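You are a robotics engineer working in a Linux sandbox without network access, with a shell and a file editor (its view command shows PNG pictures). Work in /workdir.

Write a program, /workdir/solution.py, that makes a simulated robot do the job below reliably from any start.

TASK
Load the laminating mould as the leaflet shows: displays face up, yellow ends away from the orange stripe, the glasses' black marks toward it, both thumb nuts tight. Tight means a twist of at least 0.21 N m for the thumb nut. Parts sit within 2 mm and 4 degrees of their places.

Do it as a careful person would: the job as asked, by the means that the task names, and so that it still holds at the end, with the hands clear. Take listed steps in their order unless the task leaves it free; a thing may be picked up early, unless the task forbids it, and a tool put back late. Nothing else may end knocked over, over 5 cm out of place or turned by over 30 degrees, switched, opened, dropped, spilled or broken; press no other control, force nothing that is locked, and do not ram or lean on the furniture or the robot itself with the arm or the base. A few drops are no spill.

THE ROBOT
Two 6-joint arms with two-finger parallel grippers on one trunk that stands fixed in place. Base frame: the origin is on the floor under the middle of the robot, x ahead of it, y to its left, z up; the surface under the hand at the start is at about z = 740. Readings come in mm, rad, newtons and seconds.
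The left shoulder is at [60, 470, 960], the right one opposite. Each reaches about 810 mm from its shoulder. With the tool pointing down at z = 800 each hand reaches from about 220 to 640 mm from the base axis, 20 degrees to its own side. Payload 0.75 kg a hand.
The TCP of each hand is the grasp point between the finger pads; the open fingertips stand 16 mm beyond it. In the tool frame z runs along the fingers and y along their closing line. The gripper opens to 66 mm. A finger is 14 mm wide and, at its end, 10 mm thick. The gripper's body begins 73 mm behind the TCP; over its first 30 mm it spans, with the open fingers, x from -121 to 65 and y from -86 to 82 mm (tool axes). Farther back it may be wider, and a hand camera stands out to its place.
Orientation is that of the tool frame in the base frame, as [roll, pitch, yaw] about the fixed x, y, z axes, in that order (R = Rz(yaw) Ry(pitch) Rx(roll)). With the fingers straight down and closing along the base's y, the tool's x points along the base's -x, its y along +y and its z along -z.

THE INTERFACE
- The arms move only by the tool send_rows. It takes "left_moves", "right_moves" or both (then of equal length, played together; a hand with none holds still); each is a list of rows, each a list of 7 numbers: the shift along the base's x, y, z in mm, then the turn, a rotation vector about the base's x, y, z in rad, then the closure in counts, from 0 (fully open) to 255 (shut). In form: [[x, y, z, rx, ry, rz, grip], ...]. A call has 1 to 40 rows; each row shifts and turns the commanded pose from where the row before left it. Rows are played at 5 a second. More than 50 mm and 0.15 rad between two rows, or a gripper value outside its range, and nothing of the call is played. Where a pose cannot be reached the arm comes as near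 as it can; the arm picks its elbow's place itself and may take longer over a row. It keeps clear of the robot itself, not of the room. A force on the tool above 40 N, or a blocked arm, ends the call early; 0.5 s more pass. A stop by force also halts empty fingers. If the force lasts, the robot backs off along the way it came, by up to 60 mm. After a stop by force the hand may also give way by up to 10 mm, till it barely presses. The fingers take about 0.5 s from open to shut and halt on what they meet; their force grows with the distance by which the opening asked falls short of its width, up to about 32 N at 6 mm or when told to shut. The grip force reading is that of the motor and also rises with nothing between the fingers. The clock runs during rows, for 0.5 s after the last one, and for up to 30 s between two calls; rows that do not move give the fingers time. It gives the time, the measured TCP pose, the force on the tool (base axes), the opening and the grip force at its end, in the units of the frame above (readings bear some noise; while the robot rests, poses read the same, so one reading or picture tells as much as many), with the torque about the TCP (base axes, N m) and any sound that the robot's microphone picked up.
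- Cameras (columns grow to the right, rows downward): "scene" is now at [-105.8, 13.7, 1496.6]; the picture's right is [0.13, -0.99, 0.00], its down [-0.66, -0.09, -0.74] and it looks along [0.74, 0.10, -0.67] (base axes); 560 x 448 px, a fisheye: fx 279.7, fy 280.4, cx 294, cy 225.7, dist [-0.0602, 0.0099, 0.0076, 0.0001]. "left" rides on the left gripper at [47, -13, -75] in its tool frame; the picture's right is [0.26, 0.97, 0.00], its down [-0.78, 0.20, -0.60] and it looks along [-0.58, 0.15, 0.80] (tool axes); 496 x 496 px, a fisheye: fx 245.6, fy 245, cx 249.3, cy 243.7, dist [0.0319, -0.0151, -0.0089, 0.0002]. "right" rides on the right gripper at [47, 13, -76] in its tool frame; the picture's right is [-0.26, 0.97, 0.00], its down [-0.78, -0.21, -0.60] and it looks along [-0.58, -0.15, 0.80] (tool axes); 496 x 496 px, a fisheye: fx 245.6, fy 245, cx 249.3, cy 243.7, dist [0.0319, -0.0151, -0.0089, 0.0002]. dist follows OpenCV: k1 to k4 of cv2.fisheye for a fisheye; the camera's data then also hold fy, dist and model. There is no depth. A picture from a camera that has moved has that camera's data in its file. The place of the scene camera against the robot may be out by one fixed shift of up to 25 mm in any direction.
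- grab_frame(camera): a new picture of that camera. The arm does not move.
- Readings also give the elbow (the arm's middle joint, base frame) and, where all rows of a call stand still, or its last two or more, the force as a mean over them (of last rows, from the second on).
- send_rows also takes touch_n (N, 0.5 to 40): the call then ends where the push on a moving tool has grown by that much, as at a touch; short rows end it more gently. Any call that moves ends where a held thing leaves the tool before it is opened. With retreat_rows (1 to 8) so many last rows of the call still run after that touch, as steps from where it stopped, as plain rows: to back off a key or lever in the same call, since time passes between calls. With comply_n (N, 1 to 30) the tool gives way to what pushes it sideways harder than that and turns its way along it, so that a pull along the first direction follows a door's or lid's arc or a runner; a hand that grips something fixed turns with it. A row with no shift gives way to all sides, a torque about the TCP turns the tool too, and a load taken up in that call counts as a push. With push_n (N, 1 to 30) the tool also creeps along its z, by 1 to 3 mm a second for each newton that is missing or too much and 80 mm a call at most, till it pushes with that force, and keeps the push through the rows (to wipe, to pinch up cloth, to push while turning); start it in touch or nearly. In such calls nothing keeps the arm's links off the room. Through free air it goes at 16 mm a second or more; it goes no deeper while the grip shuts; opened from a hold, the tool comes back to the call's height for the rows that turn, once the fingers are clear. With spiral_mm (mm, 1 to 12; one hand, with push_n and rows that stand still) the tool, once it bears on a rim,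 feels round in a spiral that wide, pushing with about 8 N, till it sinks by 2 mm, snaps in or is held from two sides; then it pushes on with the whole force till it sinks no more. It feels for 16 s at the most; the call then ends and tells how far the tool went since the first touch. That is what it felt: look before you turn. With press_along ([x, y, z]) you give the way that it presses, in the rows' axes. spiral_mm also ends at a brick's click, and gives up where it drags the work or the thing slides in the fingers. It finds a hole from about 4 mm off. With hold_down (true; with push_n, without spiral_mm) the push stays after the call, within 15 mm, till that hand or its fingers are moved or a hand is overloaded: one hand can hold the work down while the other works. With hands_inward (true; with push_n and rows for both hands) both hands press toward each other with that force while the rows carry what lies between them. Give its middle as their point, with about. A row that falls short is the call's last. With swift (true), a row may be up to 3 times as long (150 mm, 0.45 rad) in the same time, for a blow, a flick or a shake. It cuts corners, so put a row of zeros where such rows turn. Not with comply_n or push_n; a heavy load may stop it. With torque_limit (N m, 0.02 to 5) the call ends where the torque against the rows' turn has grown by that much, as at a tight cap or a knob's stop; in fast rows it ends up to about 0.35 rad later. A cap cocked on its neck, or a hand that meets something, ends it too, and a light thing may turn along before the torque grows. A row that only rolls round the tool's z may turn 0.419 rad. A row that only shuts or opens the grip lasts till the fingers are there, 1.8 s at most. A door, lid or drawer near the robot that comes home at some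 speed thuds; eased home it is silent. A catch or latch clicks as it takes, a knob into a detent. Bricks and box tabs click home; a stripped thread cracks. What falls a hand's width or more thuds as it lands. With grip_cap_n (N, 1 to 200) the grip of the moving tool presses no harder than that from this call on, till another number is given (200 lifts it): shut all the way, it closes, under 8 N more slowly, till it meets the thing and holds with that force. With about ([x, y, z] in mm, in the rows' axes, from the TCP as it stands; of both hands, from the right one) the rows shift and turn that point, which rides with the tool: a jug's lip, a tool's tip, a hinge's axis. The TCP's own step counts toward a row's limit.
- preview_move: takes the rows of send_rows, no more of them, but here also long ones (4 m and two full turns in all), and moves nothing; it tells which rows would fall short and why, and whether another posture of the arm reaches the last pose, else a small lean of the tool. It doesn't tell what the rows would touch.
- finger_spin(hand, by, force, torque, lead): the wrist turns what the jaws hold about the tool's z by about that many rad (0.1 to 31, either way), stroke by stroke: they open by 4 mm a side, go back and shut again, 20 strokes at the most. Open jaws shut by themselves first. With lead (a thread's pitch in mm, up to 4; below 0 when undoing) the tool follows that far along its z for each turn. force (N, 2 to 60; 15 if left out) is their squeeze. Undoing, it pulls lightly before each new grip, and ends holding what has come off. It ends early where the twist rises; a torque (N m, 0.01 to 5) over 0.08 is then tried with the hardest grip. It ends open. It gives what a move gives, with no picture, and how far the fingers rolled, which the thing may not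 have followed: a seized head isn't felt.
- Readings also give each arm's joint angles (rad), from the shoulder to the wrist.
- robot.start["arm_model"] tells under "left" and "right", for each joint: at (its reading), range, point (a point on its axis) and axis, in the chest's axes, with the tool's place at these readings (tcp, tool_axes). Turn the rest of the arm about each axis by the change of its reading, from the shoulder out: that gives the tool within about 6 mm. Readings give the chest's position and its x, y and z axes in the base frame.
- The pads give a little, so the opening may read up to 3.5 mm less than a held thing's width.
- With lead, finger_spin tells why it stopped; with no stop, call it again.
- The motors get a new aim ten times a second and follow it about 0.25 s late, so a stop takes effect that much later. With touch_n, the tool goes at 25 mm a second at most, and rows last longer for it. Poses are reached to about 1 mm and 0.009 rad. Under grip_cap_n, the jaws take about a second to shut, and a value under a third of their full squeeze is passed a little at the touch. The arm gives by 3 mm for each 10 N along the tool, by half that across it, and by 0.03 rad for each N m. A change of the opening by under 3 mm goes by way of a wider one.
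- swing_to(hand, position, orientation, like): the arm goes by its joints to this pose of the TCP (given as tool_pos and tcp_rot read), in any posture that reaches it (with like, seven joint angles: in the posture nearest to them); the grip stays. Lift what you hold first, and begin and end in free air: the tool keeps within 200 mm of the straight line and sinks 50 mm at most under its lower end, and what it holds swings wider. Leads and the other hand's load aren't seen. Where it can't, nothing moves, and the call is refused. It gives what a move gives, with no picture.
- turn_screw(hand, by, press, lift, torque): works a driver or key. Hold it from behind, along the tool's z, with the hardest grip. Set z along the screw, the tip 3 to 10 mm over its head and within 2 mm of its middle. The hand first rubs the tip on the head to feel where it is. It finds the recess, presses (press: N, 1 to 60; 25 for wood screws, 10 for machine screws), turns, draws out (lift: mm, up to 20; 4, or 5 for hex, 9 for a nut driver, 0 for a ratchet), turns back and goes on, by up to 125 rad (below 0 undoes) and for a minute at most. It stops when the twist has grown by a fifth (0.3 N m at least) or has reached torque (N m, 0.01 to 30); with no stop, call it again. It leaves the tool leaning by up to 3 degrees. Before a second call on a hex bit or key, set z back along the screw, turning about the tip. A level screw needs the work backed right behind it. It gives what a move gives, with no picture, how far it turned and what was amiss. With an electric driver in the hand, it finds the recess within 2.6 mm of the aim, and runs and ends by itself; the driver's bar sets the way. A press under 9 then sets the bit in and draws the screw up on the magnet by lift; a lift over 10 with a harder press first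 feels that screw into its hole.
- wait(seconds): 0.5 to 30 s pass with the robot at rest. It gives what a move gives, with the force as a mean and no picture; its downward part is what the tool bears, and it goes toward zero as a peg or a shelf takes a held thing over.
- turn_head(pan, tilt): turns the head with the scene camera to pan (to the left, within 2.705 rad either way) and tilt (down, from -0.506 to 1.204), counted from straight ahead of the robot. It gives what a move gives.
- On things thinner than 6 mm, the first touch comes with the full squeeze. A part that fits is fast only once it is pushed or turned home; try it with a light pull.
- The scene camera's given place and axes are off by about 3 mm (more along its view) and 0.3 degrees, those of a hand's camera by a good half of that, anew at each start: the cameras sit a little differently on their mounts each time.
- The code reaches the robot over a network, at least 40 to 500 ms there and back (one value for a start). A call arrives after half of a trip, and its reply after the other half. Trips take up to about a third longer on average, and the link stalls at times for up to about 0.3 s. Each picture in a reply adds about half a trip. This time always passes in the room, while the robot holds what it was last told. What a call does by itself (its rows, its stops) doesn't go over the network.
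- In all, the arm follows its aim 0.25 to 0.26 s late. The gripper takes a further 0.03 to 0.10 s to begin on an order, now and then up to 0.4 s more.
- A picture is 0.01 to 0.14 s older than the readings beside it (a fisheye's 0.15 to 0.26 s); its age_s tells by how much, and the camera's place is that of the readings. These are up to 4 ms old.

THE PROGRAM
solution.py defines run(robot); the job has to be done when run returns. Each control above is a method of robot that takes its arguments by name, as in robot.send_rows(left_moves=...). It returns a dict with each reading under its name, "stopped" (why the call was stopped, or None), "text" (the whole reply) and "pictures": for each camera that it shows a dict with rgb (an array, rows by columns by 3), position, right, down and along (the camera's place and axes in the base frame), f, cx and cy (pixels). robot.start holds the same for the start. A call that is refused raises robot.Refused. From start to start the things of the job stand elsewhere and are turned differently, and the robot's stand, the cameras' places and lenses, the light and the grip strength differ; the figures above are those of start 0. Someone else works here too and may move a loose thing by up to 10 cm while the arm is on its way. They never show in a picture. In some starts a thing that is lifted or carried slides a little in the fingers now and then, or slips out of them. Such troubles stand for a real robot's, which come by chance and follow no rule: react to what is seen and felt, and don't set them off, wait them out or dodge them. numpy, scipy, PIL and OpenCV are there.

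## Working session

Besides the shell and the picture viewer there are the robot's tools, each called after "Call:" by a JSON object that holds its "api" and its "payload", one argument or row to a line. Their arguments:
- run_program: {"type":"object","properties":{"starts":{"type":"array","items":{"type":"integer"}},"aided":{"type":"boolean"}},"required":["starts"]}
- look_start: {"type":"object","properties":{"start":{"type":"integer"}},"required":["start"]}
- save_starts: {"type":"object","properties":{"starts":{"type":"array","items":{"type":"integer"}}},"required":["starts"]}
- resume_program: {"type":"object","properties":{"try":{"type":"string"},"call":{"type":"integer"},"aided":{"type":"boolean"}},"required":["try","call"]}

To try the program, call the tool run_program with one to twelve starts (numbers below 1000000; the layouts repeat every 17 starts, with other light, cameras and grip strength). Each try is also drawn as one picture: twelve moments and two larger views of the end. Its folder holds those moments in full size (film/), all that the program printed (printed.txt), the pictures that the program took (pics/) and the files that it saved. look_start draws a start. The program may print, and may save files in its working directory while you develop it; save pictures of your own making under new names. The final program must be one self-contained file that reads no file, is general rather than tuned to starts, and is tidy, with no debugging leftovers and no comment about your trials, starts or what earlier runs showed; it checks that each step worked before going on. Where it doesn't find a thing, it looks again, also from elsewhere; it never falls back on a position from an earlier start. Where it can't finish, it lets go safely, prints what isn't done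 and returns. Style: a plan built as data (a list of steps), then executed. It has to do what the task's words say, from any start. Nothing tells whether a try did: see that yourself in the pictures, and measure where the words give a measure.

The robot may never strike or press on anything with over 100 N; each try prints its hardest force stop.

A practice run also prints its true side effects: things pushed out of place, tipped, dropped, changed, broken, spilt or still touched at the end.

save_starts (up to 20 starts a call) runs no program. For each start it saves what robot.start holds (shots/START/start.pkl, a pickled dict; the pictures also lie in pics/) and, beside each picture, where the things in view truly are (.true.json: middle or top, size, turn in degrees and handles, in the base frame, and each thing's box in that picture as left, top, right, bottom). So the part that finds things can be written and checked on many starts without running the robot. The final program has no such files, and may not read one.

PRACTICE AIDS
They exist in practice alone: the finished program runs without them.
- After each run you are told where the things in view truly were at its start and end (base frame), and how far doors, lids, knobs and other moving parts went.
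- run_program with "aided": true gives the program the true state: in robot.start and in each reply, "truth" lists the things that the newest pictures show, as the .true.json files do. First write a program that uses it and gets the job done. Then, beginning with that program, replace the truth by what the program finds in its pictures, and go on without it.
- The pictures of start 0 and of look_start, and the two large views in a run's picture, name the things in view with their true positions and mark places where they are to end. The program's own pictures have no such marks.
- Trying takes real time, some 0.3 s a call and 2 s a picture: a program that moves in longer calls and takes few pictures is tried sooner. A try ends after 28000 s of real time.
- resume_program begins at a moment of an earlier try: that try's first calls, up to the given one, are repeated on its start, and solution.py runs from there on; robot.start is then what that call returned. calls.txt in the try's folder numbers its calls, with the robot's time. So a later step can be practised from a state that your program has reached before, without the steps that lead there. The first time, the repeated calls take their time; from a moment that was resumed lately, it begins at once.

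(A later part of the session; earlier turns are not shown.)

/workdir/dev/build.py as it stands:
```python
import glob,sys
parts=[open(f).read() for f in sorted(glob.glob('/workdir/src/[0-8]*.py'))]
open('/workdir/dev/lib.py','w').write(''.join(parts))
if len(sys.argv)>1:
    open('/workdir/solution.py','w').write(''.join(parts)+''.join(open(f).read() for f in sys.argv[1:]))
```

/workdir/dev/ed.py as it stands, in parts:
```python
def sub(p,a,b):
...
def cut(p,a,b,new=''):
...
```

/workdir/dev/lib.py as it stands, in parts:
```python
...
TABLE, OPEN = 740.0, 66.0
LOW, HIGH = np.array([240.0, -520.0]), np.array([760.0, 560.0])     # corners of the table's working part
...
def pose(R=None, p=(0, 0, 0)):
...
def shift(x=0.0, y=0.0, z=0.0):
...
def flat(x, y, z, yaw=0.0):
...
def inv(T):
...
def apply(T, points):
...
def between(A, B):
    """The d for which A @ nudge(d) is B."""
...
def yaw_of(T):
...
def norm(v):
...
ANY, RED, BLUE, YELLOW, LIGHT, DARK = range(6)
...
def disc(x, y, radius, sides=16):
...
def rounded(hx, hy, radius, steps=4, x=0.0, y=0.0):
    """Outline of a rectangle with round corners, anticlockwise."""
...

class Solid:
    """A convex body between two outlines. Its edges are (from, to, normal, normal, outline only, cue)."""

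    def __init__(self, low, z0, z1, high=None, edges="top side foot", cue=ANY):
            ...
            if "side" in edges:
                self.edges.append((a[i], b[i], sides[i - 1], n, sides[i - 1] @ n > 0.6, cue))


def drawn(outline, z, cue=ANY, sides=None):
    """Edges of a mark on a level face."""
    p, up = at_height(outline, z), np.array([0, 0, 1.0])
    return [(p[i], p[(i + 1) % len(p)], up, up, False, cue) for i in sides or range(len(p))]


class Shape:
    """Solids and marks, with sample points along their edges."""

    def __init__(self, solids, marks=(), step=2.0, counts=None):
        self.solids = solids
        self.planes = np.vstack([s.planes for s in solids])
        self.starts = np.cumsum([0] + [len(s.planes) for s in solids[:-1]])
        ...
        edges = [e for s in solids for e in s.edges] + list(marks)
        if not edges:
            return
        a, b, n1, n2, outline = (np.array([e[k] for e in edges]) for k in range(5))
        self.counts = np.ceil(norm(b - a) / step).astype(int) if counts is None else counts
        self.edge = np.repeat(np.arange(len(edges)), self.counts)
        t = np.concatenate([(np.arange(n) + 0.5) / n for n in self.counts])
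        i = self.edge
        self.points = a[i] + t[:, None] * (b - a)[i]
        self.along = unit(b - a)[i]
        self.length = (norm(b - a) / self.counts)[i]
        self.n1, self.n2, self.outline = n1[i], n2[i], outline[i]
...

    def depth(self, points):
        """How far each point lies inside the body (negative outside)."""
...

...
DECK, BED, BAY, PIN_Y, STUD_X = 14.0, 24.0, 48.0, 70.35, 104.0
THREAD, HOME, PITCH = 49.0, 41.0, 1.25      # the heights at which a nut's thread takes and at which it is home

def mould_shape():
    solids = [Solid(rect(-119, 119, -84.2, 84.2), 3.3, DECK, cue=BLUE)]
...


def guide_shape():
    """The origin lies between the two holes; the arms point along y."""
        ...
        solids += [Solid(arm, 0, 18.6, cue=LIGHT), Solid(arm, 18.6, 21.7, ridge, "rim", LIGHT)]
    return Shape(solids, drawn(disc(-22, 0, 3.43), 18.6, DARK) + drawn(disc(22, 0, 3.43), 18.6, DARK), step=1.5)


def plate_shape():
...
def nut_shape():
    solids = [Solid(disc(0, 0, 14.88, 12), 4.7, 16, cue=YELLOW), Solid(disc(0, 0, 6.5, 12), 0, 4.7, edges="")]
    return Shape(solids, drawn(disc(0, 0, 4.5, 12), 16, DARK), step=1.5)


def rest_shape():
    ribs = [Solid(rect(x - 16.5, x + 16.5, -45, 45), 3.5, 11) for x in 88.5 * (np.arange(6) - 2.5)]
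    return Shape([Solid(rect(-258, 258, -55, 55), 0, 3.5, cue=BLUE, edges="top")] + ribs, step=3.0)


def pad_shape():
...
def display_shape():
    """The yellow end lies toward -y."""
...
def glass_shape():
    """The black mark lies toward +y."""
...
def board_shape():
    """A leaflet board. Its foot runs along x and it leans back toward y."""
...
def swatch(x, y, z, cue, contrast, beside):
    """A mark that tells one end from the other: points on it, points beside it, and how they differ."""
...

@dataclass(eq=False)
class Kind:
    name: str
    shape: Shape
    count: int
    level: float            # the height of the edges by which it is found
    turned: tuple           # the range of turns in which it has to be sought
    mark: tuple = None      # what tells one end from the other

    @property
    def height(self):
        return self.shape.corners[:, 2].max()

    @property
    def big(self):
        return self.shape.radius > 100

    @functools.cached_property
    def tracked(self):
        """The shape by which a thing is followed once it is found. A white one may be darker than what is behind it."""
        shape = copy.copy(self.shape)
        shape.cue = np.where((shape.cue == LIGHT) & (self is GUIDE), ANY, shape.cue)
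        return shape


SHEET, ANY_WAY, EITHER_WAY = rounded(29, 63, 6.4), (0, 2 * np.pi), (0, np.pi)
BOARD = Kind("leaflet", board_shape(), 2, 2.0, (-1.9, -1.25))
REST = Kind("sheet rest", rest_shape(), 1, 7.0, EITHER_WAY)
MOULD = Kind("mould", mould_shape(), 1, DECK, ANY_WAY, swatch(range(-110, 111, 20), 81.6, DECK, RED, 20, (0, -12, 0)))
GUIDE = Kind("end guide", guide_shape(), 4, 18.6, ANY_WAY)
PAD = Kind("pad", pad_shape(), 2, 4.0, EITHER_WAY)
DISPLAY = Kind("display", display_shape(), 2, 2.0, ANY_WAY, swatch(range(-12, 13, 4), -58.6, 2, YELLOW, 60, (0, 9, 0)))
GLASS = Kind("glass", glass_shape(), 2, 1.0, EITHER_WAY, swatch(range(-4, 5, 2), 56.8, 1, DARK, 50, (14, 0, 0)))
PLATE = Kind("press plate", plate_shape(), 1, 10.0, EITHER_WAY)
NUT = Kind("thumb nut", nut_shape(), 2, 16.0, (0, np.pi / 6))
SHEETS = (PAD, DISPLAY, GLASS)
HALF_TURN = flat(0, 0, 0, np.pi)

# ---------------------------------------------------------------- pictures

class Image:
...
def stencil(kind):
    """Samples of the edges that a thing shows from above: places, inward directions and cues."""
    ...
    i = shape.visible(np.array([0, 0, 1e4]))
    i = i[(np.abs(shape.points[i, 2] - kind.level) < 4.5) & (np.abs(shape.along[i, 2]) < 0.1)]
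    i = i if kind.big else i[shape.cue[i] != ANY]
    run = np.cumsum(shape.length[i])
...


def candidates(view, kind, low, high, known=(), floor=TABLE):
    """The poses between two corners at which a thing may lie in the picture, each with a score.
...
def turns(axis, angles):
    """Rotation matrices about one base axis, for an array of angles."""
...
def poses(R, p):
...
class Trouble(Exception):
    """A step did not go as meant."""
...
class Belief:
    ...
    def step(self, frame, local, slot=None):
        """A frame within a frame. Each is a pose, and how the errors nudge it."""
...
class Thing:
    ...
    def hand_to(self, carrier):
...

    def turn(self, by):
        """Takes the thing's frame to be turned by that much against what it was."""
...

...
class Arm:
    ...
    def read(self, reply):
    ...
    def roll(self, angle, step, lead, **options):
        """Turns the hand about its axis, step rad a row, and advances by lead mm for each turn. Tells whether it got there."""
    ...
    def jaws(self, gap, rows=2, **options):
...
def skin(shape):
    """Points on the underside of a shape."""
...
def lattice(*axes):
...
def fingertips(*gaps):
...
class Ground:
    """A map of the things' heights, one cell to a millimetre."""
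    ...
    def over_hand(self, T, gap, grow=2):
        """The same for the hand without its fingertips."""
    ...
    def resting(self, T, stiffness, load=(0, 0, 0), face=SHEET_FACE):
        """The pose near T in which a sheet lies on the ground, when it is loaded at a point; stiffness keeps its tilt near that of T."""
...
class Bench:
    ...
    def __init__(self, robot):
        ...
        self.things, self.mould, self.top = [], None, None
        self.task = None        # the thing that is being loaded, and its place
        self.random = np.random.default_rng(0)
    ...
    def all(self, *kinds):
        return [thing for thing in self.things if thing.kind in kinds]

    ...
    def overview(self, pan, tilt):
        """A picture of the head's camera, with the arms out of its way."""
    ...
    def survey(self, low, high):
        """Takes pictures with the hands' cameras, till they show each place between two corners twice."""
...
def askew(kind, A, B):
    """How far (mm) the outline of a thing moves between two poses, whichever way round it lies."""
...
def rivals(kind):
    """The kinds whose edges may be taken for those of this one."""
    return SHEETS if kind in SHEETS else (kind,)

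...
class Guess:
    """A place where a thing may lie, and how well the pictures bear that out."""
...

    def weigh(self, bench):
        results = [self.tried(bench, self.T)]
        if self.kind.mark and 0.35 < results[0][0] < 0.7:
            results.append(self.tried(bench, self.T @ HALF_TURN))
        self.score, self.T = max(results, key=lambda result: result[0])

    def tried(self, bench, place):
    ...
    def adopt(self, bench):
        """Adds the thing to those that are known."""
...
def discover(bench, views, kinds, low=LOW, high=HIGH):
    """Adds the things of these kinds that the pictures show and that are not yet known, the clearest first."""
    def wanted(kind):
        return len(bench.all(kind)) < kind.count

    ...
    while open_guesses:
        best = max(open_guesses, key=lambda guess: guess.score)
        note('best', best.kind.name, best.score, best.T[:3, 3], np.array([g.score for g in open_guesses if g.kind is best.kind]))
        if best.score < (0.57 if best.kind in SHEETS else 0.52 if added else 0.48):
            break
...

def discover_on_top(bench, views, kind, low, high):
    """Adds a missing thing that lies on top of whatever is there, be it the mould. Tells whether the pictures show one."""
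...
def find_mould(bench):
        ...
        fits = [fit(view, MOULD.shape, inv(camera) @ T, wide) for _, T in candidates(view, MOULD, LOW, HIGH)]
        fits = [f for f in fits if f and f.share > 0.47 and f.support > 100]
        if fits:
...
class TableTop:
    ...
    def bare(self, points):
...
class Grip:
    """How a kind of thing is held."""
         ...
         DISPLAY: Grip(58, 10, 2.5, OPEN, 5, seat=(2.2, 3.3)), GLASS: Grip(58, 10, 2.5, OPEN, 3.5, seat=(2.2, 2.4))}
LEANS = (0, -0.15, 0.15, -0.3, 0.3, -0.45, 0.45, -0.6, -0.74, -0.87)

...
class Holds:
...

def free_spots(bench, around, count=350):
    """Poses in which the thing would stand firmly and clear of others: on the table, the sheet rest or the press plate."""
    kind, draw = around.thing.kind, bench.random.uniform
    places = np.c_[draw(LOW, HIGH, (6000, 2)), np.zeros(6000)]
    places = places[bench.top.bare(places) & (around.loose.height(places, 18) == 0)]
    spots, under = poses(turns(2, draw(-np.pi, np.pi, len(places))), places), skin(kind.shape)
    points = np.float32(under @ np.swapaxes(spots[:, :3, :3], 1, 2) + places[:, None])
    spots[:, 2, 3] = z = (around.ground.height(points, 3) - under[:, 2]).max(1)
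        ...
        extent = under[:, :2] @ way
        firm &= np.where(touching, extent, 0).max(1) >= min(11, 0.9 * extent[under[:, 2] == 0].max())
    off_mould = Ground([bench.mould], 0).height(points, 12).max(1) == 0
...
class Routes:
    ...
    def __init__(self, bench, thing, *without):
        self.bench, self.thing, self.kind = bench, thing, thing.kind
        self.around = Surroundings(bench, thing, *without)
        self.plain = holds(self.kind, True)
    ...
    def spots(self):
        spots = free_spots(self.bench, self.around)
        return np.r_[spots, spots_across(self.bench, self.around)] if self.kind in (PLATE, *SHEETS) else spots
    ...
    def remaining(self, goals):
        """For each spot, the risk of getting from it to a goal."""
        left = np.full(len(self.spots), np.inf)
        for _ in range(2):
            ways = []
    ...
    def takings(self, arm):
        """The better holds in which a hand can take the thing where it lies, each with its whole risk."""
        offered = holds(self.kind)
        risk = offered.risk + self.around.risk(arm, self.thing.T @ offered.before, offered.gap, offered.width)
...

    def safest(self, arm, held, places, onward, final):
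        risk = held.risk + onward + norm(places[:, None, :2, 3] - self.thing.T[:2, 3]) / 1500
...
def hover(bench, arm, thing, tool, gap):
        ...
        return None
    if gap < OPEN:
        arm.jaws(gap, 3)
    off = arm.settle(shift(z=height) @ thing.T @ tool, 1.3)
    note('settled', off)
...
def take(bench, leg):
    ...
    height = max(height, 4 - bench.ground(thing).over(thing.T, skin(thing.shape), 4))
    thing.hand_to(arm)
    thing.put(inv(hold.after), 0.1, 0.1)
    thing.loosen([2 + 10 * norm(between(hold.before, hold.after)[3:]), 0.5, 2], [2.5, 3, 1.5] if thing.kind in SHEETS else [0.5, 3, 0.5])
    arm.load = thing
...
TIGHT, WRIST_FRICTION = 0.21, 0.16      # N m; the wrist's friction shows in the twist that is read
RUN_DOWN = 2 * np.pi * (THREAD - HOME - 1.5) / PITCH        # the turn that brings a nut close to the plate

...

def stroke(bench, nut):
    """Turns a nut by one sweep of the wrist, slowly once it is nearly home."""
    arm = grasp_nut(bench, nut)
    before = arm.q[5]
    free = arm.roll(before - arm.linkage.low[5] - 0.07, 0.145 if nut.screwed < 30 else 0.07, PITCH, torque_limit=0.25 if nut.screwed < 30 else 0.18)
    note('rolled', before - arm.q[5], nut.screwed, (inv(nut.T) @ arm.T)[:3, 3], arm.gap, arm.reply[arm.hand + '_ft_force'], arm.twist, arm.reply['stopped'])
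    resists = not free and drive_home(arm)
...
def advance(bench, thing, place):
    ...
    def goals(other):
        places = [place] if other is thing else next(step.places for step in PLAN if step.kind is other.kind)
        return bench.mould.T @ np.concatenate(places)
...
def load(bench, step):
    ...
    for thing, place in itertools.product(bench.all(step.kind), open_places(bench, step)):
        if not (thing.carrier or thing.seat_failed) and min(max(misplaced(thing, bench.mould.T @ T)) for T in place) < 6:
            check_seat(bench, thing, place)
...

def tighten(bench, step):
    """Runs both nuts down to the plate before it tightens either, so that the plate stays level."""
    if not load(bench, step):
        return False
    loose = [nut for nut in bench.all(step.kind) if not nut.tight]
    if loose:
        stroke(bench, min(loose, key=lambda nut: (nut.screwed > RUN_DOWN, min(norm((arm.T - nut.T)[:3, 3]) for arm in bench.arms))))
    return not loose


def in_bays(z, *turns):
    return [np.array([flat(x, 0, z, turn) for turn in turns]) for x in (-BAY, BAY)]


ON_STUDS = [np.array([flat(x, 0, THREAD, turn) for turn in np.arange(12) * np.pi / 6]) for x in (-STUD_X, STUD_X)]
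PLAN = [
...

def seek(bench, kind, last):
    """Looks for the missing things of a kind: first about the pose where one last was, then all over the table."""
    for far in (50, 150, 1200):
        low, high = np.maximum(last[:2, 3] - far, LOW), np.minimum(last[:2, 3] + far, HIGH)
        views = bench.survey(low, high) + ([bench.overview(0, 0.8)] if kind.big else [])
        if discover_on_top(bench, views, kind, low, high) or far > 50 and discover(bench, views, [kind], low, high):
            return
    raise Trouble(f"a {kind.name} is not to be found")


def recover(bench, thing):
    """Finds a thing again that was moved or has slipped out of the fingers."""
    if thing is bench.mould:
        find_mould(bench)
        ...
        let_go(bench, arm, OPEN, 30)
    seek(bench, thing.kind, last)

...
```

View /workdir/pics/a.png

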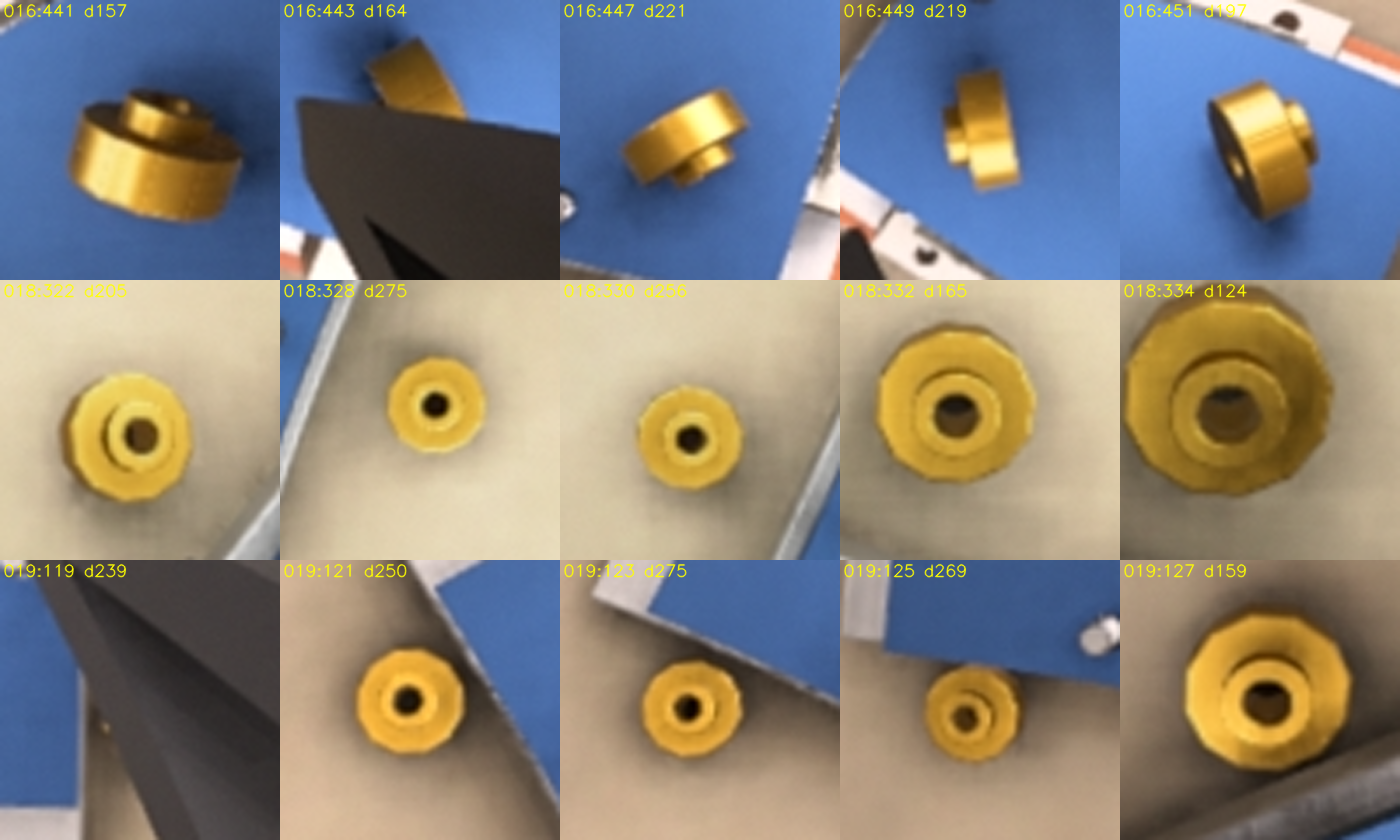

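```bash
cd /workdir/dev; grep -n "load_points" -A7 ../src/50_arm.py | head -30; sed -n 1,24p ../src/20_solids.py; grep -n "def follow" -A42 ../src/50_arm.py; grep -n "def roll" -A22 ../src/50_arm.py; grep -n "kind is\|kind not in\|kind in\|GRIPS\[" ../src/7[24]*.py ../src/50*.py | cut -c1-110 | wc -l
```

```text
100:    def load_points(self):
101-        """The outside of what the hand holds, in the tool frame."""
102-        return apply(self.load.local, skin(self.load.shape)) if self.load else None
103-
104-    def find_fingers(self, view):
105-        """Learns how the camera sits on the hand from the fingers in its picture."""
106-        T, _, cov = self.belief.relative(self.camera, self.frame)
107-        found = fit(view, finger_lines(self.gap), T, cov + spread(0.3, 0.3))

# ---------------------------------------------------------------- solid models

# What rises from outside to inside at an edge: any colour, or one mix of red, green and blue.
ANY, RED, BLUE, YELLOW, LIGHT, DARK = range(6)
MIXES = np.array([[0, 0, 0], [1, -1, 0], [-1.5, 0, 1.5], [0.75, 0.75, -1.5], [0.2, 0.3, 0.5], [-0.33, -0.33, -0.33]], np.float32)


def rect(x0, x1, y0, y1):
    return np.array([[x0, y0], [x1, y0], [x1, y1], [x0, y1]], float)


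def disc(x, y, radius, sides=16):
    a = np.arange(sides) * 2 * np.pi / sides
    return np.c_[x + radius * np.cos(a), y + radius * np.sin(a)]


def rounded(hx, hy, radius, steps=4, x=0.0, y=0.0):
    """Outline of a rectangle with round corners, anticlockwise."""
    points = []
    for k, (sx, sy) in enumerate(((1, 1), (-1, 1), (-1, -1), (1, -1))):
        for a in (k + np.arange(steps + 1) / steps) * np.pi / 2:
            points.append([x + sx * (hx - radius) + radius * np.cos(a),
                           y + sy * (hy - radius) + radius * np.sin(a)])
150:    def follow(self, path, pace, free=True):
151-        """Moves through the postures, at pace mm a row at the most and gently at both ends."""
152-        path = np.vstack([self.q, path])
153-        tools = self.linkage.tool(path)
154-        steps = np.maximum(norm(np.diff(tools[:, :3, 3], axis=0)), 330 * norm(np.diff(tools[:, :3, :3], axis=0)).max(1))
155-        run = np.r_[0, np.cumsum(steps + 1e-6)]
156-        marks, stride = [0.0], 0.0
157-        while marks[-1] < run[-1]:
158-            stride = min(pace, 2.2 * stride + 6, 0.6 * (run[-1] - marks[-1]) + 1.5)
159-            marks.append(marks[-1] + stride)
160-        path = np.array([np.interp(marks, run, joint) for joint in path.T]).T
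161-        recent = path[1:] - path[np.maximum(np.arange(len(path) - 1) - 2, 0)]
162-        ahead = path[np.minimum(np.arange(1, len(path)) + 2, len(path) - 1)] - path[:-1]
163-        ways = np.where(np.abs(ahead) > 0.004, np.sign(ahead), np.sign(recent) * (np.abs(recent) > 0.0012))
164-        aims = list(self.servo.command(path[1:], ways))
165-        lead = aims[-1]
166-        aims += [lead, self.servo.command(path[-1], 0)] if free else [lead]
167-        before = self.q
168-        played = self.send(aims, [self.grip] * len(aims))
169-        if played and free:
170-            self.servo.learn(lead, self.q, ways[-1] * (np.abs(self.q - before) > 0.001))
171-        return played
172-
173-    def line(self, T):
174-        """Postures along the straight way to a pose."""
175-        start = self.pose_at(self.q)
176-        d = between(start, T)
177-        count = int(max(norm(d[:3]) / 5, norm(d[3:]) / 0.03)) + 1
178-        return self.solve(np.array([start @ nudge(d * (k + 1) / count) for k in range(count)]))
179-
180-    def settle(self, T, within=1.0, tries=2):
181-        """Brings the tool to a pose close by. Gives how far off it stays (mm; height and turn count less)."""
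182-        for attempt in range(tries + 1):
183-            off = np.hypot(norm((self.T - T)[:3, 3] * [1, 1, 0.25]), 40 * norm(between(self.T, T)[3:]))
184-            if off < within or attempt == tries:
185-                return off
186-            self.follow(self.line(T) - self.error[1], 12)
187-
188-    def roll(self, angle, step, lead, **options):
189-        """Turns the hand about its axis, step rad a row, and advances by lead mm for each turn. Tells whether it got there."""
190-        angles = np.linspace(0, angle, int(angle / step) + 2)[1:]
191-        aims = [self.servo.aim @ flat(0, 0, lead * a / (2 * np.pi), a) for a in angles]
192-        return self.send(aims, [self.grip] * len(aims), **options)
188:    def roll(self, angle, step, lead, **options):
189-        """Turns the hand about its axis, step rad a row, and advances by lead mm for each turn. Tells whether it got there."""
190-        angles = np.linspace(0, angle, int(angle / step) + 2)[1:]
191-        aims = [self.servo.aim @ flat(0, 0, lead * a / (2 * np.pi), a) for a in angles]
192-        return self.send(aims, [self.grip] * len(aims), **options)
193-
194-    def stay(self, rows, **options):
195-        """Lets the robot move the tool by feel, after which its aim is no longer known."""
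196-        self.send([self.servo.aim] * rows, [self.grip] * rows, **options)
197-        self.lose_aim()
198-
199-    def jaws(self, gap, rows=2, **options):
200-        grip = round(255 * (1 - np.clip(gap / OPEN, 0, 1)))
201-        self.send([self.servo.aim] * rows, [grip] * rows, **options)
202-
203-
204-class Head:
205-    """The scene camera, whose place is out by one shift."""
206-
207-    def __init__(self, robot, belief):
208-        self.robot, self.belief, self.error = robot, belief, np.zeros(6)
209-        belief.enrol(self, spread(13, 0.3))
210-
7
```

```bash
cd /workdir/dev; export OMP_NUM_THREADS=1 OPENBLAS_NUM_THREADS=1; cp -r ../src /workdir/cache/src_023; cat > /tmp/p.py <<'E'
from ed import *
sub('20','''class Solid:
''','''def moved(edges, T):
    return [(apply(T, a), apply(T, b), T[:3, :3] @ n1, T[:3, :3] @ n2, *rest) for a, b, n1, n2, *rest in edges]


class Solid:
''')
sub('20','''sides[i - 1] @ n > 0.6, cue))
''','''sides[i - 1] @ n > 0.6, cue))

    def moved(self, T):
        solid, normals = copy.copy(self), self.planes[:, :3] @ T[:3, :3].T
        solid.points, solid.edges = apply(T, self.points), moved(self.edges, T)
        solid.planes = np.c_[normals, (solid.points @ normals.T).max(0)]
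        return solid
''')
sub('20','''step=2.0, counts=None):
        self.solids = solids
''','''step=2.0):
        self.solids, self.marks, self.step = solids, marks, step
''')
sub('20','''        if not edges:
            return
''','')
sub('20','''        self.counts = np.ceil(norm(b - a) / step).astype(int) if counts is None else counts
        self.edge = np.repeat(np.arange(len(edges)), self.counts)
        t = np.concatenate([(np.arange(n) + 0.5) / n for n in self.counts])
        i = self.edge
''','''        counts = np.ceil(norm(b - a) / step).astype(int)
        i = np.repeat(np.arange(len(edges)), counts)
        t = np.concatenate([(np.arange(n) + 0.5) / n for n in counts])
''')
sub('20','''(norm(b - a) / self.counts)[i]''','''(norm(b - a) / counts)[i]''')
sub('20','''    def depth(self, points):''','''    def moved(self, T):
        return Shape([solid.moved(T) for solid in self.solids], moved(self.marks, T), self.step)

    def depth(self, points):''')
sub('25','''def mould_shape():''','''def bore(x, radius, height, sides=16):
    """The two mouths of a hole that goes right through."""
    return drawn(disc(x, 0, radius, sides), height, DARK) + moved(drawn(disc(x, 0, radius, sides), 0, DARK), pose(turns(0, np.pi)))


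def mould_shape():''')
sub('25','''drawn(disc(-22, 0, 3.43), 18.6, DARK) + drawn(disc(22, 0, 3.43), 18.6, DARK)''','''bore(-22, 3.43, 18.6) + bore(22, 3.43, 18.6)''')
sub('25','''Solid(disc(0, 0, 6.5, 12), 0, 4.7, edges="")]
    return Shape(solids, drawn(disc(0, 0, 4.5, 12), 16, DARK), step=1.5)''','''Solid(disc(0, 0, 8, 12), 0, 4.7, edges="side foot")]
    return Shape(solids, bore(0, 4.5, 16, 12), step=1.5)''')
cut('25','@dataclass(eq=False)\nclass Kind','SHEETS = (PAD','''@dataclass(eq=False)
class Kind:
    name: str
    shape: Shape
    count: int
    level: float            # the height of the edges by which it is found
    turned: tuple           # the range of turns in which it has to be sought
    least: float            # the score from which it is taken to be found
    mark: tuple = None      # what tells one end from the other
    alike: tuple = ()       # the moves after which it looks much the same

    def __post_init__(self):
        self.upright = self.righted = self
        self.stance, self.stances = np.eye(4), [self]

    def tipped(self, axis, angle, righted, turned=(0, 2 * np.pi)):
        """The kind as it lies when it has tipped over; a quarter turn in the fingers makes it the kind righted."""
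        R = pose(turns(axis, angle))
        stance = shift(z=-apply(R, self.shape.corners)[:, 2].min()) @ R
        shape = self.shape.moved(stance)
        kind = Kind(self.name, shape, self.count, 0.8 * shape.corners[:, 2].max(), turned, self.least + 0.04)
        kind.upright, kind.righted, kind.stance = self, righted, stance
        self.stances.append(kind)
        return kind

    @property
    def height(self):
        return self.shape.corners[:, 2].max()

    @property
    def big(self):
        return self.shape.radius > 100

    @functools.cached_property
    def tracked(self):
        """The shape by which a thing is followed once it is found. A white one may be darker than what is behind it."""
        shape = copy.copy(self.shape)
        shape.cue = np.where((shape.cue == LIGHT) & (self.upright is GUIDE), ANY, shape.cue)
        return shape


SHEET, ANY_WAY, EITHER_WAY, HALF_TURN = rounded(29, 63, 6.4), (0, 2 * np.pi), (0, np.pi), flat(0, 0, 0, np.pi)
BOARD = Kind("leaflet", board_shape(), 2, 2.0, (-1.9, -1.25), 0.5)
REST = Kind("sheet rest", rest_shape(), 1, 7.0, EITHER_WAY, 0.45, alike=(shift(-RIB), shift(RIB)))
MOULD = Kind("mould", mould_shape(), 1, DECK, ANY_WAY, 0.47, swatch(range(-110, 111, 20), 81.6, DECK, RED, 20, (0, -12, 0)))
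GUIDE = Kind("end guide", guide_shape(), 4, 18.6, ANY_WAY, 0.46)
PAD = Kind("pad", pad_shape(), 2, 4.0, EITHER_WAY, 0.6)
DISPLAY = Kind("display", display_shape(), 2, 2.0, ANY_WAY, 0.57, swatch(range(-12, 13, 4), -58.6, 2, YELLOW, 60, (0, 9, 0)), (HALF_TURN,))
GLASS = Kind("glass", glass_shape(), 2, 1.0, EITHER_WAY, 0.57, swatch(range(-4, 5, 2), 56.8, 1, DARK, 50, (14, 0, 0)), (HALF_TURN,))
PLATE = Kind("press plate", plate_shape(), 1, 10.0, EITHER_WAY, 0.52)
NUT = Kind("thumb nut", nut_shape(), 2, 16.0, (0, np.pi / 6), 0.42)
NUT_ON_RIM = NUT.tipped(1, -np.pi / 2, NUT)
NUT_ON_HEAD = NUT.tipped(1, np.pi, NUT_ON_RIM, NUT.turned)
GUIDE_ON_END = GUIDE.tipped(1, -np.pi / 2, GUIDE)
GUIDE_ON_BACK, GUIDE_ON_HEAD, GUIDE_ON_ARMS = (GUIDE.tipped(0, k * np.pi / 2, GUIDE_ON_END) for k in (1, 2, 3))
''')
sub('25','''HALF_TURN = flat(0, 0, 0, np.pi)
''','')
sub('25','''for x in 88.5 * (np''','''for x in RIB * (np''')
sub('25','''is home
''','''is home
RIB = 88.5                                  # from one rib of the sheet rest to the next
''')
sub('37','''    i = i[(np.abs(shape.points[i, 2] - kind.level) < 4.5) & (np.abs(shape.along[i, 2]) < 0.1)]
''','''    if kind is kind.upright:
        i = i[np.abs(shape.points[i, 2] - kind.level) < 4.5]
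    i = i[np.abs(shape.along[i, 2]) < (0.1 if kind is kind.upright else 0.75)]
''')
sub('45','''    def turn(self, by):''','''    def become(self, kind):
        self.kind, self.shape = kind, kind.tracked

    def turn(self, by):''')
sub('50','''skin(self.load.shape))''','''np.r_[skin(self.load.shape), self.load.shape.corners])''')
sub('60','''if thing.kind in kinds]''','''if thing.kind.upright in kinds]''')
sub('62','''    return SHEETS if kind in SHEETS else (kind,)''','''    return SHEETS if kind in SHEETS else (kind.upright,)''')
sub('62','''        if self.kind.mark and 0.35 < results[0][0] < 0.7:
            results.append(self.tried(bench, self.T @ HALF_TURN))
''','''        if 0.35 < results[0][0] < 0.7:
            results += [self.tried(bench, self.T @ move) for move in self.kind.alike]
''')
sub('62','''    def weigh(self, bench):''','''    @property
    def margin(self):
        """By how much the score is more than it needs to be."""
        return self.score - self.kind.least - 0.06 * self.on_top

    def weigh(self, bench):''')
sub('62','''bench.all(kind)) < kind.count''','''bench.all(kind.upright)) < kind.count''')
sub('62','''        best = max(open_guesses, key=lambda guess: guess.score)
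        note('best', best.kind.name,''','''        best = max(open_guesses, key=lambda guess: (guess.margin > -bench.lenience, guess.score))
        note('best', best.kind.name, best.kind.upright.stances.index(best.kind),''')
sub('62','''best.score < (0.57 if best.kind in SHEETS else 0.52 if added else 0.48)''','''best.margin <= -bench.lenience''')
cut('62','def discover_on_top',None,'''def guesses_on_top(bench, views, kind, low, high):
    """The likeliest places for a thing that lies on top of whatever is there, be it the mould; weighed."""
    ground, under, found = bench.ground(), skin(kind.shape), []
    offered = [c for floor in TABLE + np.array([0, 18, 38]) for view in views for c in candidates(view, kind, low, high, floor=floor)]

    def new(T, others):
        return all(askew(kind, other.T, T) > 10 or abs(other.T[2, 3] - T[2, 3]) > 20 for other in others)

    for _, T in sorted(offered, key=lambda c: -c[0]):
        rise = (ground.height(apply(T, under)) - under[:, 2]).max() - T[2, 3]
        if len(found) < (20 if kind is kind.upright else 6) and abs(rise) < 11 + 10 * kind.big and new(T, bench.all(kind.upright) + found):
            T = ground.resting(T, 25) if kind in SHEETS else ground.resting(T, 60, face=under) if kind.big else shift(z=rise) @ T
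            found.append(Guess(kind, T, views, on_top=True))
            found[-1].weigh(bench)
    return [guess for guess in found if new(guess.T, bench.all(kind.upright))]


def discover_on_top(bench, views, kind, low, high):
    """Adds a missing thing, upright or tipped over, wherever it has fallen. Tells whether the pictures show one."""
    found = [guess for stance in kind.stances for guess in guesses_on_top(bench, views, stance, low, high)]
    best = max(found, key=lambda guess: guess.score, default=None)
    note('on top', np.array([max([g.score for g in found if g.kind is k], default=0) for k in kind.stances]), best and best.T[:3, 3])
    return bool(best and best.margin > -bench.lenience and best.adopt(bench))
''')
sub('60','''        self.task = None ''','''        self.lenience = 0.0     # by how much less than usual a missing thing has to show
        self.task = None ''')
sub('65','''f.share > 0.47''','''f.share > MOULD.least''')
E
PYTHONPATH=. python /tmp/p.py; cat ed.py; python build.py; grep -n "counts\|\.edge\b" ../src/*.py | grep -v "^../src/20"; python -c "
from lib import *
for k in NUT.stances+GUIDE.stances: print(k.shape.corners.min(0).round(1),k.shape.corners.max(0).round(1),k.level,len(stencil(k)[0]),len(np.unique(stencil(k)[0],axis=0)))"
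```

```text
def sub(p,a,b):
    import glob
    p=glob.glob('/workdir/src/'+p+'*')[0]; s=open(p).read(); assert s.count(a)==1,(p,s.count(a),a); open(p,'w').write(s.replace(a,b))
def cut(p,a,b,new=''):
    import glob
    p=glob.glob('/workdir/src/'+p+'*')[0]; s=open(p).read(); i=s.index(a); j=s.index(b,i) if b else len(s); open(p,'w').write(s[:i]+new+s[j:])
../src/80_handling.py:241:    """Makes sure that a thing sits in its place, from up to three sides; from then on it counts as a part of the mould."""Traceback (most recent call last):
  File "<string>", line 2, in <module>
    from lib import *
  File "/workdir/dev/lib.py", line 346, in <module>
    GUIDE = Kind("end guide", guide_shape(), 4, 18.6, ANY_WAY, 0.46)
                              ~~~~~~~~~~~^^
  File "/workdir/dev/lib.py", line 253, in guide_shape
    return Shape(solids, bore(-22, 3.43, 18.6) + bore(22, 3.43, 18.6), step=1.5)
                         ~~~~^^^^^^^^^^^^^^^^^
  File "/workdir/dev/lib.py", line 231, in bore
    return drawn(disc(x, 0, radius, sides), height, DARK) + moved(drawn(disc(x, 0, radius, sides), 0, DARK), pose(turns(0, np.pi)))
                                                                                                                  ^^^^^
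NameError: name 'turns' is not defined
```

```bash
cd /workdir/dev; export OMP_NUM_THREADS=1 OPENBLAS_NUM_THREADS=1; grep -n "^def turns" -A12 ../src/*.py; grep -n "^def poses" -A8 ../src/*.py; sed -n 1,60p ../src/10_math.py
```

```text
../src/40_linkage.py:4:def turns(axis, angles):
../src/40_linkage.py-5-    """Rotation matrices about one base axis, for an array of angles."""
../src/40_linkage.py-6-    i, j = (axis + 1) % 3, (axis + 2) % 3
../src/40_linkage.py-7-    R = np.zeros(np.shape(angles) + (3, 3))
../src/40_linkage.py-8-    R[..., axis, axis] = 1
../src/40_linkage.py-9-    R[..., i, i] = R[..., j, j] = np.cos(angles)
../src/40_linkage.py-10-    R[..., j, i] = np.sin(angles)
../src/40_linkage.py-11-    R[..., i, j] = -R[..., j, i]
../src/40_linkage.py-12-    return R
../src/40_linkage.py-13-
../src/40_linkage.py-14-
../src/40_linkage.py-15-def poses(R, p):
../src/40_linkage.py-16-    T = np.zeros(np.shape(R)[:-2] + (4, 4))
../src/40_linkage.py:15:def poses(R, p):
../src/40_linkage.py-16-    T = np.zeros(np.shape(R)[:-2] + (4, 4))
../src/40_linkage.py-17-    T[..., :3, :3], T[..., :3, 3], T[..., 3, 3] = R, p, 1
../src/40_linkage.py-18-    return T
../src/40_linkage.py-19-
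../src/40_linkage.py-20-
../src/40_linkage.py-21-class Linkage:
../src/40_linkage.py-22-    """Waist, shoulder, elbow and a wrist whose three axes meet. Works on arrays of postures."""
../src/40_linkage.py-23-
import contextlib
import copy
import functools
import itertools
from dataclasses import dataclass, field

import cv2
import numpy as np
from scipy.optimize import linear_sum_assignment
from scipy.spatial.transform import Rotation

TABLE, OPEN = 740.0, 66.0
LOW, HIGH = np.array([240.0, -520.0]), np.array([760.0, 560.0])     # corners of the table's working part
BACK = np.array([600.0, -900.0]), np.array([900.0, 600.0])          # those of the part where the leaflets stand
HANDS = ("left", "right")
DOWN = np.diag([-1.0, 1.0, -1.0])


# ---------------------------------------------------------------- rigid motions

def rot(v):
    return cv2.Rodrigues(np.array(v, float))[0]


def rotvec(R):
    return Rotation.from_matrix(R).as_rotvec()


def pose(R=None, p=(0, 0, 0)):
    T = np.eye(4)
    if R is not None:
        T[:3, :3] = R
    T[:3, 3] = p
    return T


def shift(x=0.0, y=0.0, z=0.0):
    return pose(None, (x, y, z))


def flat(x, y, z, yaw=0.0):
    return pose(rot((0, 0, yaw)), (x, y, z))


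def inv(T):
    return pose(T[:3, :3].T, -T[:3, :3].T @ T[:3, 3])


def apply(T, points):
    return np.asarray(points, float) @ T[:3, :3].T + T[:3, 3]


def nudge(d):
    """The pose made of the shift d[:3] and the turn d[3:]."""
    return pose(rot(d[3:]), d[:3])


def between(A, B):
    """The d for which A @ nudge(d) is B."""
    D = inv(A) @ B
```

```bash
cd /workdir/dev; export OMP_NUM_THREADS=1 OPENBLAS_NUM_THREADS=1; cat > /tmp/p.py <<'E'
from ed import *
s=open('/workdir/src/40_linkage.py').read(); i=s.index('def turns'); j=s.index('class Linkage'); block=s[i:j]
cut('40','def turns','class Linkage')
sub('10','def shift(',block+'def shift(')
sub('70','''LEANS = (''','''GRIPS |= {kind: Grip(14.2, 20, 0, 54, 0) for kind in GUIDE.stances[1:]} | {kind: GRIPS[NUT] for kind in NUT.stances}
# For a thing that has tipped over: where the fingertips go (while it lies flat), their opening, and what they hold.
PINCHES = {NUT_ON_HEAD: ((0, 0, 2.5), 46, 29.8), NUT_ON_RIM: ((0, 0, 6), 46, 29.8),
           GUIDE_ON_END: ((8, 0, 8), 54, 14.2), GUIDE_ON_HEAD: ((8, 0, 9), 36, 14.2),
           GUIDE_ON_BACK: ((8, -10.8, 4), 42, 21.6), GUIDE_ON_ARMS: ((8, 10.8, 16), 42, 21.6)}
LEANS = (''')
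sub('70','''@functools.cache
def holds(kind, plain=False):
    """The ways to hold a kind of thing; the plain ones are those for a thing that lies clear of others."""
    found = []
''','''def righting_holds(kind):
    """The holds in which a thing that has tipped over can be given a quarter turn and be put down as the next kind."""
    (point, gap, width), floor = PINCHES[kind], Ground([], 0)
    lying = kind.upright if kind.righted is kind.upright else kind
    for spin, lean in lattice((0, np.pi), np.arange(-0.96, 1, 0.08)):
        tool = inv(lying.stance) @ tool_at(point, spin, lean)
        before, after = kind.stance @ tool, kind.righted.stance @ tool
        room = floor.over_hand(np.array([before, after]), gap).min()
        for yaw in np.arange(12 if kind is NUT_ON_HEAD else 1) * np.pi / 6 if room > 1 else ():
            yield flat(0, 0, 0, yaw) @ before, after, gap, width, 1 / room


@functools.cache
def holds(kind, plain=False):
    """The ways to hold a kind of thing; the plain ones are those for a thing that lies clear of others."""
    if kind in PINCHES:
        return Holds(*zip(*righting_holds(kind)))
    found = []
''')
sub('72','''def free_spots(bench, around, count=350):
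    """Poses in which the thing would stand firmly and clear of others: on the table, the sheet rest or the press plate."""
    kind, draw = around.thing.kind, bench.random.uniform
    places = np.c_[draw(LOW, HIGH, (6000, 2)), np.zeros(6000)]
    places = places[bench.top.bare(places) & (around.loose.height(places, 18) == 0)]
    spots, under = poses(turns(2, draw(-np.pi, np.pi, len(places))), places), skin(kind.shape)
''','''def free_spots(bench, around, kind, count=350):
    """Poses in which a thing would stand firmly and clear of others: on the table, the sheet rest or the press plate."""
    here, draw = np.r_[around.thing.T[:2, 3], yaw_of(around.thing.T)], bench.random.uniform
    places = np.r_[here + draw(-1, 1, (25, 3)) * [25, 25, 0.2], draw([*LOW, -np.pi], [*HIGH, np.pi], (6000, 3))]
    places = places[bench.top.bare(places) & (around.loose.height(places, 18) == 0)]
    yaws, places = places[:, 2], places * [1, 1, 0]
    spots, under = poses(turns(2, yaws), places), skin(kind.shape)
''')
sub('72','''extent[under[:, 2] == 0].max())''','''extent[under[:, 2] == under[:, 2].min()].max())''')
sub('72','''        self.bench, self.thing, self.kind = bench, thing, thing.kind
''','''        self.bench, self.thing = bench, thing
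        self.kind = thing.kind if thing.carrier in bench.arms else thing.kind.righted      # as which it is put down
''')
sub('72','''free_spots(self.bench, self.around)''','''free_spots(self.bench, self.around, self.kind)''')
sub('72','''        left = np.full(len(self.spots), np.inf)
''','''        if self.kind in PINCHES:
            tools, then = self.spots[:, None] @ self.plain.before, self.plain
            return STOP_RISK + np.min([self.around.risk(arm, tools, then.gap, then.width) + then.risk for arm in self.bench.arms], (0, 2))
        left = np.full(len(self.spots), np.inf)
''')
sub('72','''offered = holds(self.kind)''','''offered = holds(self.thing.kind)''')
cut('72','    def safest(',None,'''    def safest(self, arm, held, places, onward, final, far=1500):
        """The best pair of a hold and a place; a way as long as far counts as one unit of risk."""
        risk = held.risk + onward + norm(places[:, None, :2, 3] - self.thing.T[:2, 3]) / far
        place, hold = np.unravel_index(risk.argmin(), risk.shape)
        return Leg(risk.min(), self.thing, arm, held[hold], places[place], final)

    def best(self, goals, aside=False):
        """The first leg of the best route, or None. With aside it ends at a stop, wherever the goals are."""
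        carrier, legs, askance, hanging = self.thing.carrier, [], False, False
        if carrier in self.bench.arms:
            held = inv(self.thing.local)
            askance, hanging = norm(held[2, :3] - carrier.hold.after[2, :3]) > 0.11, held[2, 3] - carrier.hold.after[2, 3] > 7
            held[2, 3] -= min(apply(held, fingertips(carrier.gap))[:, 2].min(), 0)
            choices = {carrier: Holds([held], [held], [OPEN], [carrier.hold.width], [0.0])}
        else:
            choices = {arm: self.takings(arm) for arm in self.bench.arms}
        choices, far = {arm: held for arm, held in choices.items() if len(held.risk)}, 40 if hanging else 1500
        for arm, held in choices.items() if not aside and self.kind not in PINCHES else ():
            legs.append(self.safest(arm, held, goals, self.finishing(arm, goals, held) + 4 * askance, True, far))
        least = min((held.risk.min() for held in choices.values()), default=np.inf)
        if min((leg.risk for leg in legs), default=np.inf) > least + STOP_RISK + 0.5 and len(self.spots):
            left = np.minimum(self.remaining(goals), 50 if aside or carrier in self.bench.arms else np.inf)
            left[aside & (norm(self.spots[:, :2, 3] - self.bench.mould.T[:2, 3]) < 80)] = np.inf
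            for arm, held in choices.items():
                legs.append(self.safest(arm, held, self.spots, self.setting(arm, shift(z=2) @ self.spots, held) + left[:, None], False, far))
        return min((leg for leg in legs if leg.risk < np.inf), key=lambda leg: leg.risk, default=None)
''')
sub('80','''    thing.hand_to(arm)
''','''    thing.hand_to(arm)
    thing.become(thing.kind.righted)
''')
sub('80','''[2 + 10 * norm(between(hold.before, hold.after)[3:]), 0.5, 2]''','''[2 + 10 * min(norm(between(hold.before, hold.after)[3:]), 0.4), 0.5, 2]''')
sub('80','''RUN_DOWN = 2 * np.pi * (THREAD - HOME - 1.5) / PITCH        # the turn that brings a nut close to the plate''','''RUN_DOWN = 2 * np.pi * (THREAD - HOME - 0.35) / PITCH       # the turn that brings a nut close to the plate''')
sub('80','''def stroke(bench, nut):
    """Turns a nut by one sweep of the wrist, slowly once it is nearly home."""''','''def stroke(bench, nut, most=np.inf):
    """Turns a nut by one sweep of the wrist, or by most; slowly once it is nearly home."""''')
sub('80','''    free = arm.roll(before - arm.linkage.low[5] - 0.07, 0.145 if nut.screwed < 30 else 0.07, PITCH, torque_limit=0.25 if nut.screwed < 30 else 0.18)
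''','''    step, limit = (0.145, 0.25) if nut.screwed < 30 else (0.07, 0.18)
    free = arm.roll(min(before - arm.linkage.low[5] - 0.07, most), step, PITCH, torque_limit=limit)
''')
cut('85','def tighten','def in_bays','''def tighten(bench, step):
    """Runs both nuts down to the plate before it tightens either, the higher one first, so that the plate stays level."""
    if not load(bench, step):
        return False
    loose = [nut for nut in bench.all(step.kind) if not nut.tight]
    high = [nut for nut in loose if nut.screwed < RUN_DOWN - 0.7]
    if high:
        nut = min(high, key=lambda nut: min(norm((arm.T - nut.T)[:3, 3]) for arm in bench.arms))
        stroke(bench, nut, RUN_DOWN - nut.screwed)
    elif loose:
        stroke(bench, max(loose, key=lambda nut: nut.local[2, 3]))
    return not loose


''')
sub('85','''        if not (thing.carrier or thing.seat_failed) and min(''','''        if thing.kind is step.kind and not (thing.carrier or thing.seat_failed) and min(''')
sub('85','''if step.kind is other.kind)''','''if step.kind is other.kind.upright)''')
sub('85','''    seek(bench, thing.kind, last)''','''    seek(bench, thing.kind.upright, last)''')
cut('85','def seek','def recover','''def seek(bench, kind, last):
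    """Looks for the missing things of a kind: first about the pose where one last was, then all over the table."""
    for far in (50, 150, 1200):
        low, high = np.maximum(last[:2, 3] - far, LOW), np.minimum(last[:2, 3] + far, HIGH)
        views = bench.survey(low, high) + ([bench.overview(0, 0.8)] if kind.big else [])
        if discover_on_top(bench, views, kind, low, high) or far > 50 and discover(bench, views, kind.stances, low, high):
            bench.lenience = 0.0
            return
    bench.lenience = min(bench.lenience + 0.03, 0.09)
    raise Trouble(f"one {kind.name} is not to be found")


''')
sub('80','''    if gap < OPEN:
        arm.jaws(gap, 3)
    off''','''    if gap < OPEN:
        arm.jaws(gap, 3)
    off''')
E
PYTHONPATH=. python /tmp/p.py; python build.py;  python -c "
from lib import *
for k in NUT.stances+GUIDE.stances:
    print(k.shape.corners.min(0).round(1),k.shape.corners.max(0).round(1),round(k.level,1),len(stencil(k)[0]),len(np.unique(stencil(k)[0],axis=0)))
    if k in PINCHES:
        H=holds(k); H=H[::12] if k is NUT_ON_HEAD else H; print('   ',[(round(float(np.arcsin(b[2,0])),2),round(float(np.arcsin(a[2,0])),2),round(float(r),2)) for a,b,r in zip(H.after,H.before,H.risk)])"
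```

```text
[-14.9 -14.9   0. ] [14.9 14.9 16. ] 16.0 90 90
[-16.  -14.9   0. ] [ 0.  14.9 29.8] 23.8 90 88
    [(-0.93, 0.64, 0.18), (0.61, -0.96, 0.17)]
[-14.9 -14.9   0. ] [14.9 14.9 16. ] 12.8 90 90
    [(-0.96, 0.61, 0.43), (0.64, -0.93, 0.45)]
[-37.  -7.   0.] [37.  21.1 21.7] 18.6 90 90
[-21.7  -7.    0. ] [ 0.  21.1 74. ] 59.2 90 90
    [(-1.17, 0.4, 0.1), (-1.09, 0.48, 0.05), (-1.01, 0.56, 0.05), (-0.93, 0.64, 0.13), (0.61, -0.96, 0.13), (0.69, -0.88, 0.07), (0.77, -0.8, 0.06), (0.85, -0.72, 0.26)]
[-37.  -21.7   0. ] [37.   0.  28.1] 22.5 90 89
    [(0.4, -1.17, 0.1), (0.48, -1.09, 0.05), (0.56, -1.01, 0.07), (0.64, -0.93, 0.27), (-0.96, 0.61, 0.26), (-0.88, 0.69, 0.09), (-0.8, 0.77, 0.08), (-0.72, 0.85, 0.26)]
[-37.  -21.1   0. ] [37.   7.  21.7] 17.4 90 90
    [(0.4, -1.17, 0.1), (0.48, -1.09, 0.05), (0.56, -1.01, 0.05), (0.64, -0.93, 0.11), (-0.96, 0.61, 0.11), (-0.88, 0.69, 0.06), (-0.8, 0.77, 0.06), (-0.72, 0.85, 0.26)]
[-37.  -0.   0.] [37.  21.7 28.1] 22.5 90 90
    [(0.4, -1.17, 0.1), (0.48, -1.09, 0.05), (0.56, -1.01, 0.04), (0.64, -0.93, 0.06), (0.72, -0.85, 0.24), (-0.96, 0.61, 0.06), (-0.88, 0.69, 0.04), (-0.8, 0.77, 0.06), (-0.72, 0.85, 0.26)]
```

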